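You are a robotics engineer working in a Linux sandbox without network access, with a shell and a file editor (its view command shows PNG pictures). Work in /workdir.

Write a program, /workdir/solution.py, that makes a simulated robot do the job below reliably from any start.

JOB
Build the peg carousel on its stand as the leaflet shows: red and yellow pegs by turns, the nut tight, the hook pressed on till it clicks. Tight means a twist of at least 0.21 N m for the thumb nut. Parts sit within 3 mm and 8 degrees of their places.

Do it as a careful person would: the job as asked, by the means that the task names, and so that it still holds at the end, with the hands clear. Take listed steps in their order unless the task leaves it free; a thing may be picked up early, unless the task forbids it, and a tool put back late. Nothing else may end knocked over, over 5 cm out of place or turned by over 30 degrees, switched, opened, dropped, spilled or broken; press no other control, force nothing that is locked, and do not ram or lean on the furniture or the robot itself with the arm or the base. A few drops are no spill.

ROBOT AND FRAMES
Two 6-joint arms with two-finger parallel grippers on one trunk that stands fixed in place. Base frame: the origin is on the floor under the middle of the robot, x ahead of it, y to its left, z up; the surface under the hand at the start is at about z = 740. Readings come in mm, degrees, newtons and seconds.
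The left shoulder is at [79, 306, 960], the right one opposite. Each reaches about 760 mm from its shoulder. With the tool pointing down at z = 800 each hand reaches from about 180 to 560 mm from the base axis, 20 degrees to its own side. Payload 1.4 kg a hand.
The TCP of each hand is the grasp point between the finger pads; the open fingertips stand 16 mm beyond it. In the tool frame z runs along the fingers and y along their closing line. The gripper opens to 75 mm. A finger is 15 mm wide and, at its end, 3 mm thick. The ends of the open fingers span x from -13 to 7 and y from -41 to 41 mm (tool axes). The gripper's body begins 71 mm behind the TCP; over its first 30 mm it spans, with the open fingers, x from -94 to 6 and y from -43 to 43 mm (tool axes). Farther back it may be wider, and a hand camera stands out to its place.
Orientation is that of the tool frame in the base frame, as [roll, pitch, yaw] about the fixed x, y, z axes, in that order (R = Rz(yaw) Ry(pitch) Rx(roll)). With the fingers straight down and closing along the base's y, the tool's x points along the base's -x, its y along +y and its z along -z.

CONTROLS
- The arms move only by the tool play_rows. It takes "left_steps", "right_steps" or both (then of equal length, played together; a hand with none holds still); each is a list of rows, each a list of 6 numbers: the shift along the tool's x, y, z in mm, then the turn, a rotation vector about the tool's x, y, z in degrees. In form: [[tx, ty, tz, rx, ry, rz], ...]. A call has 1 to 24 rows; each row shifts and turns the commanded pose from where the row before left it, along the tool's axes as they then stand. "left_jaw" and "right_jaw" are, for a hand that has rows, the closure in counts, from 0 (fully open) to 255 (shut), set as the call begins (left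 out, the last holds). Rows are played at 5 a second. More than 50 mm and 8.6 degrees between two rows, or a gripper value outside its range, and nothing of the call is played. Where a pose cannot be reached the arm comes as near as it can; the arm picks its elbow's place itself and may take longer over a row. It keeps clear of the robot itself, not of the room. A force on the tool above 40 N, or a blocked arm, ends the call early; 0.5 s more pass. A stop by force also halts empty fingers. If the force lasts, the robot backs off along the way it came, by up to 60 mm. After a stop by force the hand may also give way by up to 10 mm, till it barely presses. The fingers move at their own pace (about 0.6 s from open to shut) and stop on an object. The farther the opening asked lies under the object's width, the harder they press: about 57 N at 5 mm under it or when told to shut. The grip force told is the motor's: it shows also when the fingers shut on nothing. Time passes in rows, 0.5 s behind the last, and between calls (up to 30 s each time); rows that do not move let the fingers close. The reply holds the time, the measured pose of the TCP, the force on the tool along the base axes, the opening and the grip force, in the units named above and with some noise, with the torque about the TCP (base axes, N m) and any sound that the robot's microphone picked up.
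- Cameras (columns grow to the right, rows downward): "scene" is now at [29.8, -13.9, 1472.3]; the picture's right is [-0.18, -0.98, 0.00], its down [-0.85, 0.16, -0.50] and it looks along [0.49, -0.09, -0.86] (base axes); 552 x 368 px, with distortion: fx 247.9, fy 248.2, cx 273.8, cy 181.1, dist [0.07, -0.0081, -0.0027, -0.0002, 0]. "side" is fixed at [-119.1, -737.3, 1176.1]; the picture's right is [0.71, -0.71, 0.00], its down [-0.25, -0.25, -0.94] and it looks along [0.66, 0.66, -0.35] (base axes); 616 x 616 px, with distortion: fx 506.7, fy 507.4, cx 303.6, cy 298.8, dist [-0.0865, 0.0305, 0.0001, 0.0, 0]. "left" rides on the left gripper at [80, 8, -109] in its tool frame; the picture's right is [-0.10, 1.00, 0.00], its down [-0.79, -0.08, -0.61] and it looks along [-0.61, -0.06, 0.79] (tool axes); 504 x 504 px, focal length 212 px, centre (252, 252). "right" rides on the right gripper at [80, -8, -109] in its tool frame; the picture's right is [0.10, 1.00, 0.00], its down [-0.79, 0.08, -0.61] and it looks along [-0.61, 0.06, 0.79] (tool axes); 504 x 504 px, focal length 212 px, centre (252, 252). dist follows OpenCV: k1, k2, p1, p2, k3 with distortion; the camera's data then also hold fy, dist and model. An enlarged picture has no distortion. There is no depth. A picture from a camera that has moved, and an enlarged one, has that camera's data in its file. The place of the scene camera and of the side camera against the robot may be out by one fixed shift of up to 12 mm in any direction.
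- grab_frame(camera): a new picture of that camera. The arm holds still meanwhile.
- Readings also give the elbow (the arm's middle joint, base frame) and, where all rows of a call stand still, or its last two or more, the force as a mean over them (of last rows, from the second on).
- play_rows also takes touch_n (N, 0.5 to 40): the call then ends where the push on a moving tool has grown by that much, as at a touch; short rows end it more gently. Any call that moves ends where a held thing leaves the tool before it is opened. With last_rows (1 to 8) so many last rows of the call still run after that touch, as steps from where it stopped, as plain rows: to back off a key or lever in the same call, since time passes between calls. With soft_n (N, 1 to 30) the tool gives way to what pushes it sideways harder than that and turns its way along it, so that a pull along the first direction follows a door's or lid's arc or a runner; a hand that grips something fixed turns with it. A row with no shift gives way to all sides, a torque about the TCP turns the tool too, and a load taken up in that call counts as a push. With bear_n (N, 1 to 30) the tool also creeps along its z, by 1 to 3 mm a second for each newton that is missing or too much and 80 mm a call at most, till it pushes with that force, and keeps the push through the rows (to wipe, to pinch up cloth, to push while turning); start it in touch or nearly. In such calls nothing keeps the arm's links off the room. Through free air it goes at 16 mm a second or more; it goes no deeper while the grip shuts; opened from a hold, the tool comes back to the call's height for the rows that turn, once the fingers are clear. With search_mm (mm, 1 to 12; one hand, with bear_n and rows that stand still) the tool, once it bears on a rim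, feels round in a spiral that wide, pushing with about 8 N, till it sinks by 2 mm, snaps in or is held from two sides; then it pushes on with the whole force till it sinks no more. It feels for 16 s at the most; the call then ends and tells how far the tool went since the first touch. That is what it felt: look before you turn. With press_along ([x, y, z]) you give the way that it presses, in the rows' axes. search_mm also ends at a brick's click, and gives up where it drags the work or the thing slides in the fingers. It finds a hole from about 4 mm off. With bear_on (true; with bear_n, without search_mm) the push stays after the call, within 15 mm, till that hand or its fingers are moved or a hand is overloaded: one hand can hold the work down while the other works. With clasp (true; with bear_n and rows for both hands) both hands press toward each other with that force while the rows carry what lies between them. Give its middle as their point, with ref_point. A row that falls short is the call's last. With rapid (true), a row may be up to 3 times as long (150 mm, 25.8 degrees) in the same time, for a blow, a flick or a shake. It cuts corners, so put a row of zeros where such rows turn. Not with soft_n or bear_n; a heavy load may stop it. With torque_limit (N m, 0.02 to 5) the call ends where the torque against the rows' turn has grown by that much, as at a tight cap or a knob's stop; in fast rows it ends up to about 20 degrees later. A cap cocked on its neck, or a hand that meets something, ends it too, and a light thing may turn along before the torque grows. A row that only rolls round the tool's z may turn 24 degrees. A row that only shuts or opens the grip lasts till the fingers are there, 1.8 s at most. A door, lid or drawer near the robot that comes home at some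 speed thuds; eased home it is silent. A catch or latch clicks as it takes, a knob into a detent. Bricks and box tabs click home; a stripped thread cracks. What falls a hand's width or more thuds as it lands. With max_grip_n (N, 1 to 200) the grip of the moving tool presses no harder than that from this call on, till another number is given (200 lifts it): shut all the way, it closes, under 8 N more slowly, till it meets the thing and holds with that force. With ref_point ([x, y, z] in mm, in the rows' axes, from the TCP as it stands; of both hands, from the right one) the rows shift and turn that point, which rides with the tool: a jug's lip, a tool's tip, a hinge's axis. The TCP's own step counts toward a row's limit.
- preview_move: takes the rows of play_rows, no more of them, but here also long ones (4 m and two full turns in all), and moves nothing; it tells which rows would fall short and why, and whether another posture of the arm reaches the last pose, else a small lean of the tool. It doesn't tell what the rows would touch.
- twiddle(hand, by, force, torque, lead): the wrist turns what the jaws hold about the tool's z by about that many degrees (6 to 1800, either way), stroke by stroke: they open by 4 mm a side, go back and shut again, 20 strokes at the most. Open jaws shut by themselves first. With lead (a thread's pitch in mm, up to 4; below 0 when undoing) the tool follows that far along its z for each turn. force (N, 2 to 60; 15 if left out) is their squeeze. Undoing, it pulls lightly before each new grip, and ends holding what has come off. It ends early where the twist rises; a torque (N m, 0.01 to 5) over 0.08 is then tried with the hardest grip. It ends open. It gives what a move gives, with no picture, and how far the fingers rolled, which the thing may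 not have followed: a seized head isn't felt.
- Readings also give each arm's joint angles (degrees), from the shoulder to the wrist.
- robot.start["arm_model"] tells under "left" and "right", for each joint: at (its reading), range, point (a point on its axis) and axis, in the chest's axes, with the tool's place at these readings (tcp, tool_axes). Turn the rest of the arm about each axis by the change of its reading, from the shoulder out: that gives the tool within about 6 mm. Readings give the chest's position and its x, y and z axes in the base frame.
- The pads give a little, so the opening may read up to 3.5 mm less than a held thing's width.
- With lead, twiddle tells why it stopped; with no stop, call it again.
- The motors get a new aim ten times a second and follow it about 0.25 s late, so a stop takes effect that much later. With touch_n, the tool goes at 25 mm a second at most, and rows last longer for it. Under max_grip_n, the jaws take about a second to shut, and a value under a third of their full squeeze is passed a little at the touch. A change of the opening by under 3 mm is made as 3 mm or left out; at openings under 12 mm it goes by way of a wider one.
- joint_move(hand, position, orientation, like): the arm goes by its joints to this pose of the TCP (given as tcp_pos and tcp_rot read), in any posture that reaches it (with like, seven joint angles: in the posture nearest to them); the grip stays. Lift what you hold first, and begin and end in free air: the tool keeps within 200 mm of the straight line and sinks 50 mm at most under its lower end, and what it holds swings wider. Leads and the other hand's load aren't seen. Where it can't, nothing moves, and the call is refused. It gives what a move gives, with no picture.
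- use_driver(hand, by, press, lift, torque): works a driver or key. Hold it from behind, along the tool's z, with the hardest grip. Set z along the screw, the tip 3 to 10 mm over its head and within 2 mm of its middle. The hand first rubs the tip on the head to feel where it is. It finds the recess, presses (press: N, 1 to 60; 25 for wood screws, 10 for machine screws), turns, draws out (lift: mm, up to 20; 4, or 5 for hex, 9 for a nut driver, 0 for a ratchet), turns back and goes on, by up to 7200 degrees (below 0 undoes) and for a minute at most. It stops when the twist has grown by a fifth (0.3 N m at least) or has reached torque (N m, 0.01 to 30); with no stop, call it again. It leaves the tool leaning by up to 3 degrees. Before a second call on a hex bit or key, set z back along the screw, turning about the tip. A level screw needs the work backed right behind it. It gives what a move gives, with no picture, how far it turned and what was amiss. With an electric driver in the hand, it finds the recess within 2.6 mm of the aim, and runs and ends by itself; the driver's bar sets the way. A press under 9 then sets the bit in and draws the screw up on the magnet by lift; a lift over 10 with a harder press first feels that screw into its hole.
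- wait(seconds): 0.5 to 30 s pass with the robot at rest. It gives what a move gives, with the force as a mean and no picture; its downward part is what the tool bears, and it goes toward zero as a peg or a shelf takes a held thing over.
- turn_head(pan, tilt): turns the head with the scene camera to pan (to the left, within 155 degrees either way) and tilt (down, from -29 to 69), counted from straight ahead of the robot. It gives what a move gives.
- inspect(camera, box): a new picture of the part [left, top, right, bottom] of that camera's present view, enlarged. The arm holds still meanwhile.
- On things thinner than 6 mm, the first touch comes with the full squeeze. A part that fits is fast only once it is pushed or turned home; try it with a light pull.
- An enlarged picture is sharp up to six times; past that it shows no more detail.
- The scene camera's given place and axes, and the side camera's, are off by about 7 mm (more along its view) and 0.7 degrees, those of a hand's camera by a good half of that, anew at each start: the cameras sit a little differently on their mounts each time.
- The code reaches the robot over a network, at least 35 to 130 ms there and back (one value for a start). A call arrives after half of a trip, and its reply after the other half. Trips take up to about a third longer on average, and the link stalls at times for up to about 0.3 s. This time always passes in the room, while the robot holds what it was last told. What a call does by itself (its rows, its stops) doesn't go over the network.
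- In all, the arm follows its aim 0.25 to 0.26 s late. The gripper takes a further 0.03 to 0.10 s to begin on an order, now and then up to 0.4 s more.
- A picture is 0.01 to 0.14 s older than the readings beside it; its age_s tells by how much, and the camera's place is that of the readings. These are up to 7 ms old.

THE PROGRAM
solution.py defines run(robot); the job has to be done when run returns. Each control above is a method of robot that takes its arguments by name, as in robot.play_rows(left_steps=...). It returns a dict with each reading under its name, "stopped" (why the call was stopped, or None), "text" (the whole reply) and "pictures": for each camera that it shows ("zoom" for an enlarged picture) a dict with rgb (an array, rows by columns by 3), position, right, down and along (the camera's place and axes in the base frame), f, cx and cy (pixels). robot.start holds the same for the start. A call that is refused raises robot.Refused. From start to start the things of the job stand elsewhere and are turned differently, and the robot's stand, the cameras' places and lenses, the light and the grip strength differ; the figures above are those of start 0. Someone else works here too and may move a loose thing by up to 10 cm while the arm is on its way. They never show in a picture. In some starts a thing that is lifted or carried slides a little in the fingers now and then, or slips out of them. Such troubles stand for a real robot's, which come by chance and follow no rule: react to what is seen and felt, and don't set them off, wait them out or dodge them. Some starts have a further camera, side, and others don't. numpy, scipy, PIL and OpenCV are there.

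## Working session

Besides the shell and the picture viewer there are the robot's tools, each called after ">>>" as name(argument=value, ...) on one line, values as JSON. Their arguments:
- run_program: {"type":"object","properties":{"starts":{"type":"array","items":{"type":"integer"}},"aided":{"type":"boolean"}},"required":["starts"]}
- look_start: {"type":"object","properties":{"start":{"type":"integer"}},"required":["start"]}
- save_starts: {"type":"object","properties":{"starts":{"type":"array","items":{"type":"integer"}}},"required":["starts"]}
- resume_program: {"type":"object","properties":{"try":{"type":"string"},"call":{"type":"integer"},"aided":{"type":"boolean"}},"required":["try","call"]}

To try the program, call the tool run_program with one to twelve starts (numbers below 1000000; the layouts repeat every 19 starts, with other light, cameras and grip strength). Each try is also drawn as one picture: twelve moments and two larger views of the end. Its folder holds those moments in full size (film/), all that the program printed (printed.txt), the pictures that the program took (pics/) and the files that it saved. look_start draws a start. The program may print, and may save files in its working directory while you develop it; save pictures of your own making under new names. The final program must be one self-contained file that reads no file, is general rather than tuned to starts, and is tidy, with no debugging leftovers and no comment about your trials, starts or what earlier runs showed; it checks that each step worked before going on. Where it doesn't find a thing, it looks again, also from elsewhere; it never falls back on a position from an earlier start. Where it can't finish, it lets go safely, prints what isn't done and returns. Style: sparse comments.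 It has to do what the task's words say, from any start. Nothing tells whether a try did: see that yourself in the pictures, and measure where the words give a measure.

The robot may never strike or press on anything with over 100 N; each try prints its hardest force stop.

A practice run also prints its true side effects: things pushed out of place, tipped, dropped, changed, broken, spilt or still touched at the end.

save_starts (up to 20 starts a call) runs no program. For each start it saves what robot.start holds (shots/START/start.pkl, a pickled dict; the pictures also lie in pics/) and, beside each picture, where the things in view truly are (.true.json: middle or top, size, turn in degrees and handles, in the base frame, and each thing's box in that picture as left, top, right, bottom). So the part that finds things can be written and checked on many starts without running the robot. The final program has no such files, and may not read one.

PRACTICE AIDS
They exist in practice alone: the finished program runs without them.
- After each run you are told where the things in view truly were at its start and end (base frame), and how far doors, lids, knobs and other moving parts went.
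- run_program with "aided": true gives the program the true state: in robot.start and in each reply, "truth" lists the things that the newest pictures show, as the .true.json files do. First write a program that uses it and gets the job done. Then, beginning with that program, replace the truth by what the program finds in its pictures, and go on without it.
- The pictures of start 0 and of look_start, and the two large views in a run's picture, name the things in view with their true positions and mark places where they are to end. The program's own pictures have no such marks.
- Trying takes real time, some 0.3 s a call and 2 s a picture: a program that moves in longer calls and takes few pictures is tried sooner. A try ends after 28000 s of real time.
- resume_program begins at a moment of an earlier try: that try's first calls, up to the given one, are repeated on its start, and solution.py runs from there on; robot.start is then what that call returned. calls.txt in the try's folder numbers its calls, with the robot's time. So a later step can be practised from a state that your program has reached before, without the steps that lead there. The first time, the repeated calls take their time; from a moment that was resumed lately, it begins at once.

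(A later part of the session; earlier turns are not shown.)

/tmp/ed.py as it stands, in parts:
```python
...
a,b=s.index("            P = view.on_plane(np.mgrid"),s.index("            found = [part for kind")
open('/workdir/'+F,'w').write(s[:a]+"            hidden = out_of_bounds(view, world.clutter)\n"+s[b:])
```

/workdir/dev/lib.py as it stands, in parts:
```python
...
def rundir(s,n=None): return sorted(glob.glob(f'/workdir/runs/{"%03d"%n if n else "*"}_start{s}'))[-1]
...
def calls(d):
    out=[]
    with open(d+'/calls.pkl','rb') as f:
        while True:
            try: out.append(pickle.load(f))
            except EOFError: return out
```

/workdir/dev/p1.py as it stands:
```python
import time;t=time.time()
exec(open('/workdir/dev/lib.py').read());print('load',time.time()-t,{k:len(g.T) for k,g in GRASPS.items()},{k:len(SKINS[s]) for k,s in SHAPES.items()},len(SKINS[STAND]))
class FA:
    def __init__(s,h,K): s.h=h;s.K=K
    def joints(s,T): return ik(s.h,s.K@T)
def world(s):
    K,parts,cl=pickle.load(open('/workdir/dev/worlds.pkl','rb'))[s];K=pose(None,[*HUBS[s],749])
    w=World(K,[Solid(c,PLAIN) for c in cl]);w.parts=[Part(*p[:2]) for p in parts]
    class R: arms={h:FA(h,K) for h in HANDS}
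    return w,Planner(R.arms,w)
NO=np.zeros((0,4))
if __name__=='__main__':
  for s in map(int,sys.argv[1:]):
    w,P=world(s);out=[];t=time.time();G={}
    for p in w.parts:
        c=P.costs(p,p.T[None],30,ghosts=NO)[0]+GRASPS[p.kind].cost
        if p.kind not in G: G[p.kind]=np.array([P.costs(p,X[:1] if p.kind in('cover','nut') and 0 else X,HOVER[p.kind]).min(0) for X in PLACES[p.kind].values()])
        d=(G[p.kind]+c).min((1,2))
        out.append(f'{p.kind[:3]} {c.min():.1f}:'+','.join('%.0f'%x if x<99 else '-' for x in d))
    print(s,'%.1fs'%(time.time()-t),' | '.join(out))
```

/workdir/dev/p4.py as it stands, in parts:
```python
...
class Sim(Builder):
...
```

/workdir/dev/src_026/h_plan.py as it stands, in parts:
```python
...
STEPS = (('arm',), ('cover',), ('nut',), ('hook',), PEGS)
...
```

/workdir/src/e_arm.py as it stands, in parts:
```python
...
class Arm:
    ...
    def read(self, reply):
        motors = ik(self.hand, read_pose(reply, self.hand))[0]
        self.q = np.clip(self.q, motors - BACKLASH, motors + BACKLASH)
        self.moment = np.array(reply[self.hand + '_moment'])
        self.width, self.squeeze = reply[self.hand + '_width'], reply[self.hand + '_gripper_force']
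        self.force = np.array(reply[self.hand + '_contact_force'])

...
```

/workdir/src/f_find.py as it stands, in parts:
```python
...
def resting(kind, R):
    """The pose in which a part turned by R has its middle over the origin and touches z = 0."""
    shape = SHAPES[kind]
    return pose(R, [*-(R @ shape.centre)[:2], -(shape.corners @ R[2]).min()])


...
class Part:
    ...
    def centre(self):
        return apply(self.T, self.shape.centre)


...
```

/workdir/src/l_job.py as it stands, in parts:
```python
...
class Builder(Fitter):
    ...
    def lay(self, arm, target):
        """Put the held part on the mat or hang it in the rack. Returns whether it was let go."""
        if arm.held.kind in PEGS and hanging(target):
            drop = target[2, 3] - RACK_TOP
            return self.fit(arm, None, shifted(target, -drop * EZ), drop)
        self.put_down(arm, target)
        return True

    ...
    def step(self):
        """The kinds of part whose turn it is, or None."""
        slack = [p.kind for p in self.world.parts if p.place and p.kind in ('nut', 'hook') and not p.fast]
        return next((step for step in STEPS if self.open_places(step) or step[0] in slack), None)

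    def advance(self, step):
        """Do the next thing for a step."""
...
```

View /workdir/pics/m.png

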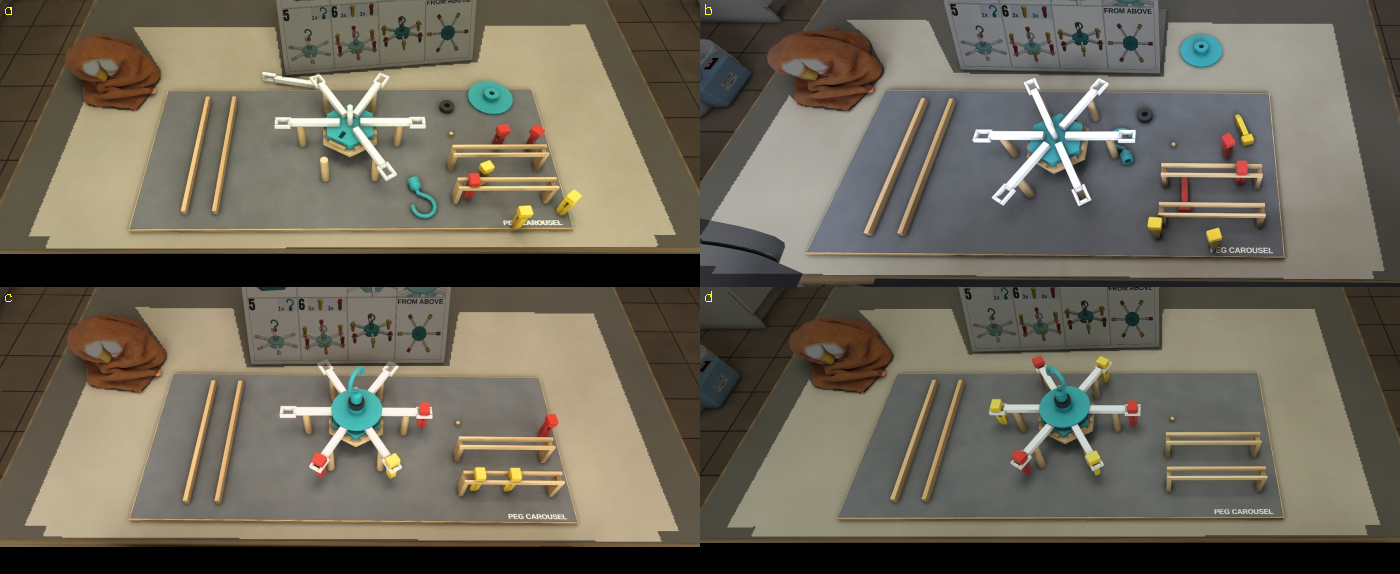

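```bash
cd /workdir; export OMP_NUM_THREADS=1; cat > /tmp/a.py <<'E'
exec(open('/workdir/dev/t4.py').read().split("if __name__")[0])
d=rundir(7,26)
import glob
print(sorted(int(f[-8:-4]) for f in glob.glob(d+'/state*'))[:14])
for c in calls(d)[:14]:
    t=c['r'].get('truth')
    if t and len(t)>12: print([(x['centre'],x['yaw'],x['tilt']) for x in t if 'arm' in x['name']]);break
E
python3 /tmp/a.py; sed -n '/^1[2-6][0-9] /p' runs/026_start7/out.txt | cut -c1-150 | head -24; cat /tmp/p4a.txt | cut -c1-330
```

```text
[35, 65, 86, 126, 165, 172, 182, 221, 264, 301, 314, 325, 337, 348]
[([375.0, 316.0, 763.0], -90.0, 0), ([421.0, 316.0, 763.0], -90.0, 0), ([649.0, 410.0, 752.0], -1.0, 11), ([578.0, 183.0, 755.0], 79.0, 6), ([530.0, 332.0, 760.0], -3.0, 180), ([412.0, 160.0, 755.0], 166.0, 6)]
121 220s anchor 0.83 [-0.43 -0.07 -0.01  0.   -0.01 -0.  ] ('0.77 1.0', array([-0.07,  0.18, -0.1 ])) ('0.88 1.0', array([-0.73,  0.01, -0.9 ])) 
121 220s held arm ['0.84'] [-1.59 -0.57 -0.75 -0.3   0.8  -0.2 ] 0.90 1.0 0.73 0.4  [v036] [v037]
121 220s enter ('arm', 30) left 0.5 q2 54 [0.81 0.59] [0.42 0.14 0.15] [-1.26  0.25  0.17] [-0.19 -0.2   2.36 -0.75  1.66  0.67] [-7.3 -5.1  3.2] 
122 221s down [ 1.51  1.27  2.16  0.26 -0.36 -0.06] [9.1 6.6 0.1] 
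126 224s anchor 0.78 [ 0.3   0.25  0.01  0.   -0.01 -0.06] ('0.80 1.0', array([0.05, 0.63, 0.11])) ('0.76 1.0', array([0.55, 0.4 , 1.12])) 
126 224s sits ('arm', 30) 0.84 [-0.02  0.1  -0.37  2.43  1.23 -0.14]  [v038] [v039]
126 224s STATE 126 real 410 
126 224s plan arm [-135.  266.   14.]  left fit 2.1 cpu 1.2 
126 224s travel right 39 -1.5 [-95. -10. 105.  80.   0.   0.] 
129 241s travel left 23 -50.1 [ 14.  18. 118.  46.  22. 107.] 
131 247s look left sup 0.77 0.77 n 338 tries 0 doubt 4 [ 1.46 -0.19  0.43 -0.27 -0.46 -0.07]  [v040]
132 247s examine arm mean 0.75 sup 0.83 0 [-2.63  1.35 -0.35 -0.63 -0.97 -0.07]  [v041]
136 253s at 0.9 [-0.16 -0.89 -0.39 -0.12  0.1  -0.04] [-1.5  0.9 -1. ] 
137 253s refit arm [  0.82   0.08 224.  ] [0.2  0.15 0.69 0.2  0.12 0.1 ]  [v042]
138 254s grip width 11.2 of 12.0 [-0.2  -0.91 -1.2  -0.3  -0.07 -0.17] 
140 256s held arm ['0.82'] [ 0.06 -0.02 -0.37 -0.08  0.26  0.02] 0.82 1.0  [v043]
140 256s plan arm held  left fit 1.7 cpu 0.0 
140 256s travel left 33 1.3 [-30.  66.  33.  55.   1.   2.] 
143 265s look left sup 0.87 0.87 n 700 tries 0 doubt 5 [-3.17  0.79 -1.35  0.36 -0.09 -0.07]  [v044]
143 265s watch right 2.0 1.7 [ 0.58  0.69 -0.43] 280.0 [ 0.5  -0.37 -0.78] 
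143 265s travel right 29 -52.1 [  6.  36.  96.  13. -53.  41.] 
146 273s look right sup 0.86 0.86 n 670 tries 0 doubt 5 [ 1.8  -1.43  0.34  0.07 -0.28  0.08]  [v045]
148 273s anchor 0.88 [ 0.17 -0.06  0.    0.   -0.01  0.23] ('0.84 1.0', array([ 0.28,  0.13, -0.23])) ('0.92 1.0', array([ 0.27, -0.08,  0.38])) 
148 273s held arm ['0.76'] [ 0.29 -0.17  0.49 -0.02 -0.11  0.12] 0.69 1.0 0.83 1.0  [v046] [v047]
load 4.479940891265869 {'arm': 9804, 'red': 1969, 'cover': 2565, 'nut': 4992, 'hook': 4932, 'yellow': 1969} {'arm': 586, 'red': 464, 'yellow': 464, 'cover': 978, 'nut': 247, 'hook': 739} 5303
0 75s  |yelR2.8H |redR3.3H |nutR4.4S |armL3.5S |armR1.2F1 |armL3.5S |armR1.4F11 |armL3.4S |armR0.9F9 |armL3.4F3 |armL2.5S |armR0.3F7 |armL3.1S |armR0.5F5 |covR1.8F0 |nutR2.2F0 |hooR1.5F0 |yelR0.5F7 |redR0.7F5 |yelR2.0F3 |yelR2.7F11 |redR1.4F9 |redR6.5PPPF1
```

```bash
cd /workdir; export OMP_NUM_THREADS=1; pgrep -fa p4.py; cat > /tmp/f.py <<'E'
exec(open('/workdir/dev/p4.py').read().split("\nif __name__")[0])
class Sim2(Sim):
    def fit(s,a,place,seat,drop):
        if getattr(a.held,'flip',0):
            a.held.flip=0;a.grip=UPTURN@a.grip;a.held.lay=resting('arm',(a.held.lay@UPTURN)[:3,:3]);a.held.lay[:2,3]+=a.held.spot;s.log.append('!');return False
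        return Sim.fit(s,a,place,seat,drop)
s=Sim2(7);t=time.time()
for p in s.world.parts:
    if p.kind=='arm':
        print(p.centre,p.T[2,:3])
        if np.linalg.norm(p.centre[:2]-[20,282])<20: p.flip=1;p.spot=p.centre[:2]
try:
    for _ in range(14):
        if s.step()!=STEPS[0]: break
        s.advance(s.step())
except Trouble as e: s.log.append(' TROUBLE %s'%e)
print('%.0fs'%(time.time()-t),''.join(s.log),flush=True)
E
(timeout 500 python3 dev/p4.py 3 17 9 > /tmp/p4a.txt 2>&1) & python3 /tmp/f.py; wait; cat /tmp/p4a.txt | cut -c1-400
```

```text
10068 timeout 560 python3 dev/p4.py 0 3 7 9 17
load 6.638484477996826 {'arm': 9804, 'red': 1969, 'cover': 2565, 'nut': 4992, 'hook': 4932, 'yellow': 1969} {'arm': 586, 'red': 464, 'yellow': 464, 'cover': 978, 'nut': 247, 'hook': 739} 5303
[-135.49  266.01   14.44] [-0.01 -0.    1.  ]
[-89.71 265.97  14.71] [-0.01  0.01  1.  ]
[-97.93 110.     6.61] [-0.1  -0.    0.99]
[ 67.2  132.64   6.9 ] [-0.11 -0.01  0.99]
[ 19.05 280.65   7.27] [-0.06  0.01  1.  ]
[136.56 359.02   4.31] [-0.2   0.01  0.98]
62s  |redR3.5H |armL3.1S |armR1.6F1 |armL2.1F11 |armL0.7F3 |armL1.9F9 |armL5.0?F7 |armL5.5?S |armL0.5!PPF5
load 6.512162208557129 {'arm': 9804, 'red': 1969, 'cover': 2565, 'nut': 4992, 'hook': 4932, 'yellow': 1969} {'arm': 586, 'red': 464, 'yellow': 464, 'cover': 978, 'nut': 247, 'hook': 739} 5303
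3 73s  |yelR2.7H |armL2.9S |armR1.2F1 |armL1.9F11 |armL1.8F9 |armL1.1F3 |armL4.9?S |armL0.2F5 |armL4.9?S |armR0.5F7 |covR1.1F0 |nutR2.3F0 |hooR3.8PF0 |redR0.8F9 |redR0.7F5 |redL1.1F1 |yelR0.7F7 |yelL2.4F3 |yelR2.9F11
17 88s  |yelR2.7H |armL0.1F11 |armL2.0S |armL0.3F1 |armL0.8F3 |armL0.3F9 |armL2.2S |armL0.3F5 |armL3.0S |armL0.3F7 |covR2.3F0 |nutL1.0F0 |hooL5.5PF0 |yelL0.4F7 |redL0.6F5 |yelL0.5F3 |yelL1.2F11 |redL1.1F9 |DRAGred |redR3.3PF1
9 67s  |redR3.5H |hooR7.5S |armL2.5F11 |armL3.7S |armR1.9F1 |armL0.9F3 |armL3.7S |armR0.9F9 |armL3.3PF7 |armL5.3?S |armL0.4F5 |covR1.4F0 |nutR3.9S |nutL3.0S |nutL3.0S |nutL3.0S |nutL3.0S |nutL3.0S |nutL3.0S |nutL3.0S |nutL3.0S |nutL3.0S |nutL3.0S |nutL3.0S |nutL3.0S |nutL3.0S |nutL3.0S |nutL3.0S |nutL3.0S |nutL3.0S |nutL3.0S |nutL3.0S |nutL3.0S |nutL3.0S
rmL0.4F5 |covR1.4F0 |nutR3.9S |nutL3.0S |nutL3.0S |nutL3.0S |nutL3.0S |nutL3.0S |nutL3.0S |nutL3.0S |nutL3.0S |nutL3.0S |nutL3.0S |nutL3.0S |nutL3.0S |nutL3.0S |nutL3.0S |nutL3.0S |nutL3.0S |nutL3.0S |nutL3.0S |nutL3.0S |nutL3.0S |nutL3.0S
17 83s  |yelR2.7H |armL0.1F11 |armL2.0S |armL0.3F1 |armL0.8F3 |armL0.3F9 |armL2.2S |armL0.3F5 |armL3.0S |armL0.3F7 |covR2.3F0 |nutL1.0F0 |hooL5.5PF0 |yelL0.4F7 |redL0.6F5 |yelL0.5F3 |yelL1.2F11 |redL1.1F9 |DRAGred |redR3.3PF1
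```

```bash
cd /workdir; wc -l src/*.py; cat dev/p4.py; cat dev/mk.sh; cat dev/full.py
```

```text
   177 src/a_math.py
   125 src/b_solid.py
    89 src/c_model.py
   289 src/d_vision.py
   203 src/e_arm.py
   295 src/f_find.py
   139 src/g_room.py
   129 src/h_plan.py
   388 src/h_route.py
   448 src/i_see.py
   227 src/j_skill.py
   223 src/k_fasten.py
   177 src/l_job.py
    11 src/m_run.py
  2920 total
# offline: whole-job plans
exec(open('/workdir/dev/p1.py').read().split("if __name__")[0])
class Ar:
    def __init__(s,h): s.hand=h;s.held=None
class Sim(Builder):
    def __init__(s,n): s.world,s.planner=world(n);s.arms={h:Ar(h) for h in HANDS};s.log=[]
    def pick(s,part,leg):
        a=s.arms[leg.hand];G=GRASPS[part.kind];a.grip,a.width,a.grade=G.T[leg.g],G.width[leg.g]-1.5,G.grade[leg.g]
        s.log.append(f' |{part.kind[:3]}{leg.hand[0].upper()}{leg.cost:.1f}'+'?'*int(a.grade==ROUGH))
        if a.grade==ROUGH: a.grip,a.grade=squared(a.grip)[int(abs(a.grip[2,1])>.707)];a.width=11
        part.lay=part.T@G.T[leg.g]@inv(a.grip);a.held=part;part.T=None;part.passed=False;part.moves+=1;return True
    def hand_over(s,a,leg):
        b=s.arms[OTHER[a.hand]];G=GRASPS[a.held.kind];g=leg.detail;b.grip,b.width,b.grade=G.T[g],G.width[g]-1.5,G.grade[g];b.held,a.held=a.held,None;s.log.append('P');b.held.passed=True;return b
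    def put_down(s,a,T):
        p=a.held;a.held=None;p.passed=False;s.log.append('S' if steady(p.kind,T) else 's')
        if not steady(p.kind,T):
            r=max((X for X,_ in RESTS[p.kind]),key=lambda X:X[2,:3]@T[2,:3]);R=swing(T[:3,:3]@r[2,:3],EZ)@T[:3,:3];X=resting(p.kind,R);T=shifted(X,(apply(T,p.shape.centre)-apply(X,p.shape.centre))*[1,1,0])
        p.T=p.lay=T
    def fit(s,a,place,seat,drop): p=a.held;p.T=p.lay=s.seat(place,seat);p.place=place;p.passed=False;p.fast=p.kind=='hook';a.held=None;s.log.append('F%d'%(place[1]//30) if place else 'H');return True
    def tighten(s,p):
        p.fast=True
    def survey(s): pass
    def slide(s,p,h,T,d): p.T=p.lay=shifted(p.T,d);p.moves+=1;s.log.append(f' |DRAG{p.kind}')
if __name__=='__main__':
  for n in map(int,sys.argv[1:] or range(19)):
    s=Sim(n);t=time.time()
    try:
        for _ in range(34):
            if not s.step(): break
            s.advance(s.step())
    except Trouble as e: s.log.append(' TROUBLE %s'%e)
    print(n,'%.0fs'%(time.time()-t),''.join(s.log),flush=True)
#!/bin/bash
# [LIMIT=s] mk.sh exp.py [state.pkl]: build solution.py from src + experiment
cd /workdir; cat src/[a-l]_*.py dev/xp.py $1 | sed "s/@LIMIT@/${LIMIT:-6000}/" > solution.py
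if [ -n "$2" ]; then python3 -c "
import base64,sys
print('STATE = pickle.loads(__import__(\"base64\").b64decode(%r))' % base64.b64encode(open('$2','rb').read()))" >> solution.py; fi
python3 -m py_compile solution.py


def run(robot):
    global LIMIT
    LIMIT = @LIMIT@
    try:
        if 'STATE' in globals():
            w = load_state(Builder, robot, STATE)
        else:
            w = _LOG['w'] = Builder(robot)
            w.begin()
        w.build()
    except Exception:
        note(traceback.format_exc())
    note('UNDONE', w.undone())
    print('UNDONE', w.undone())
```

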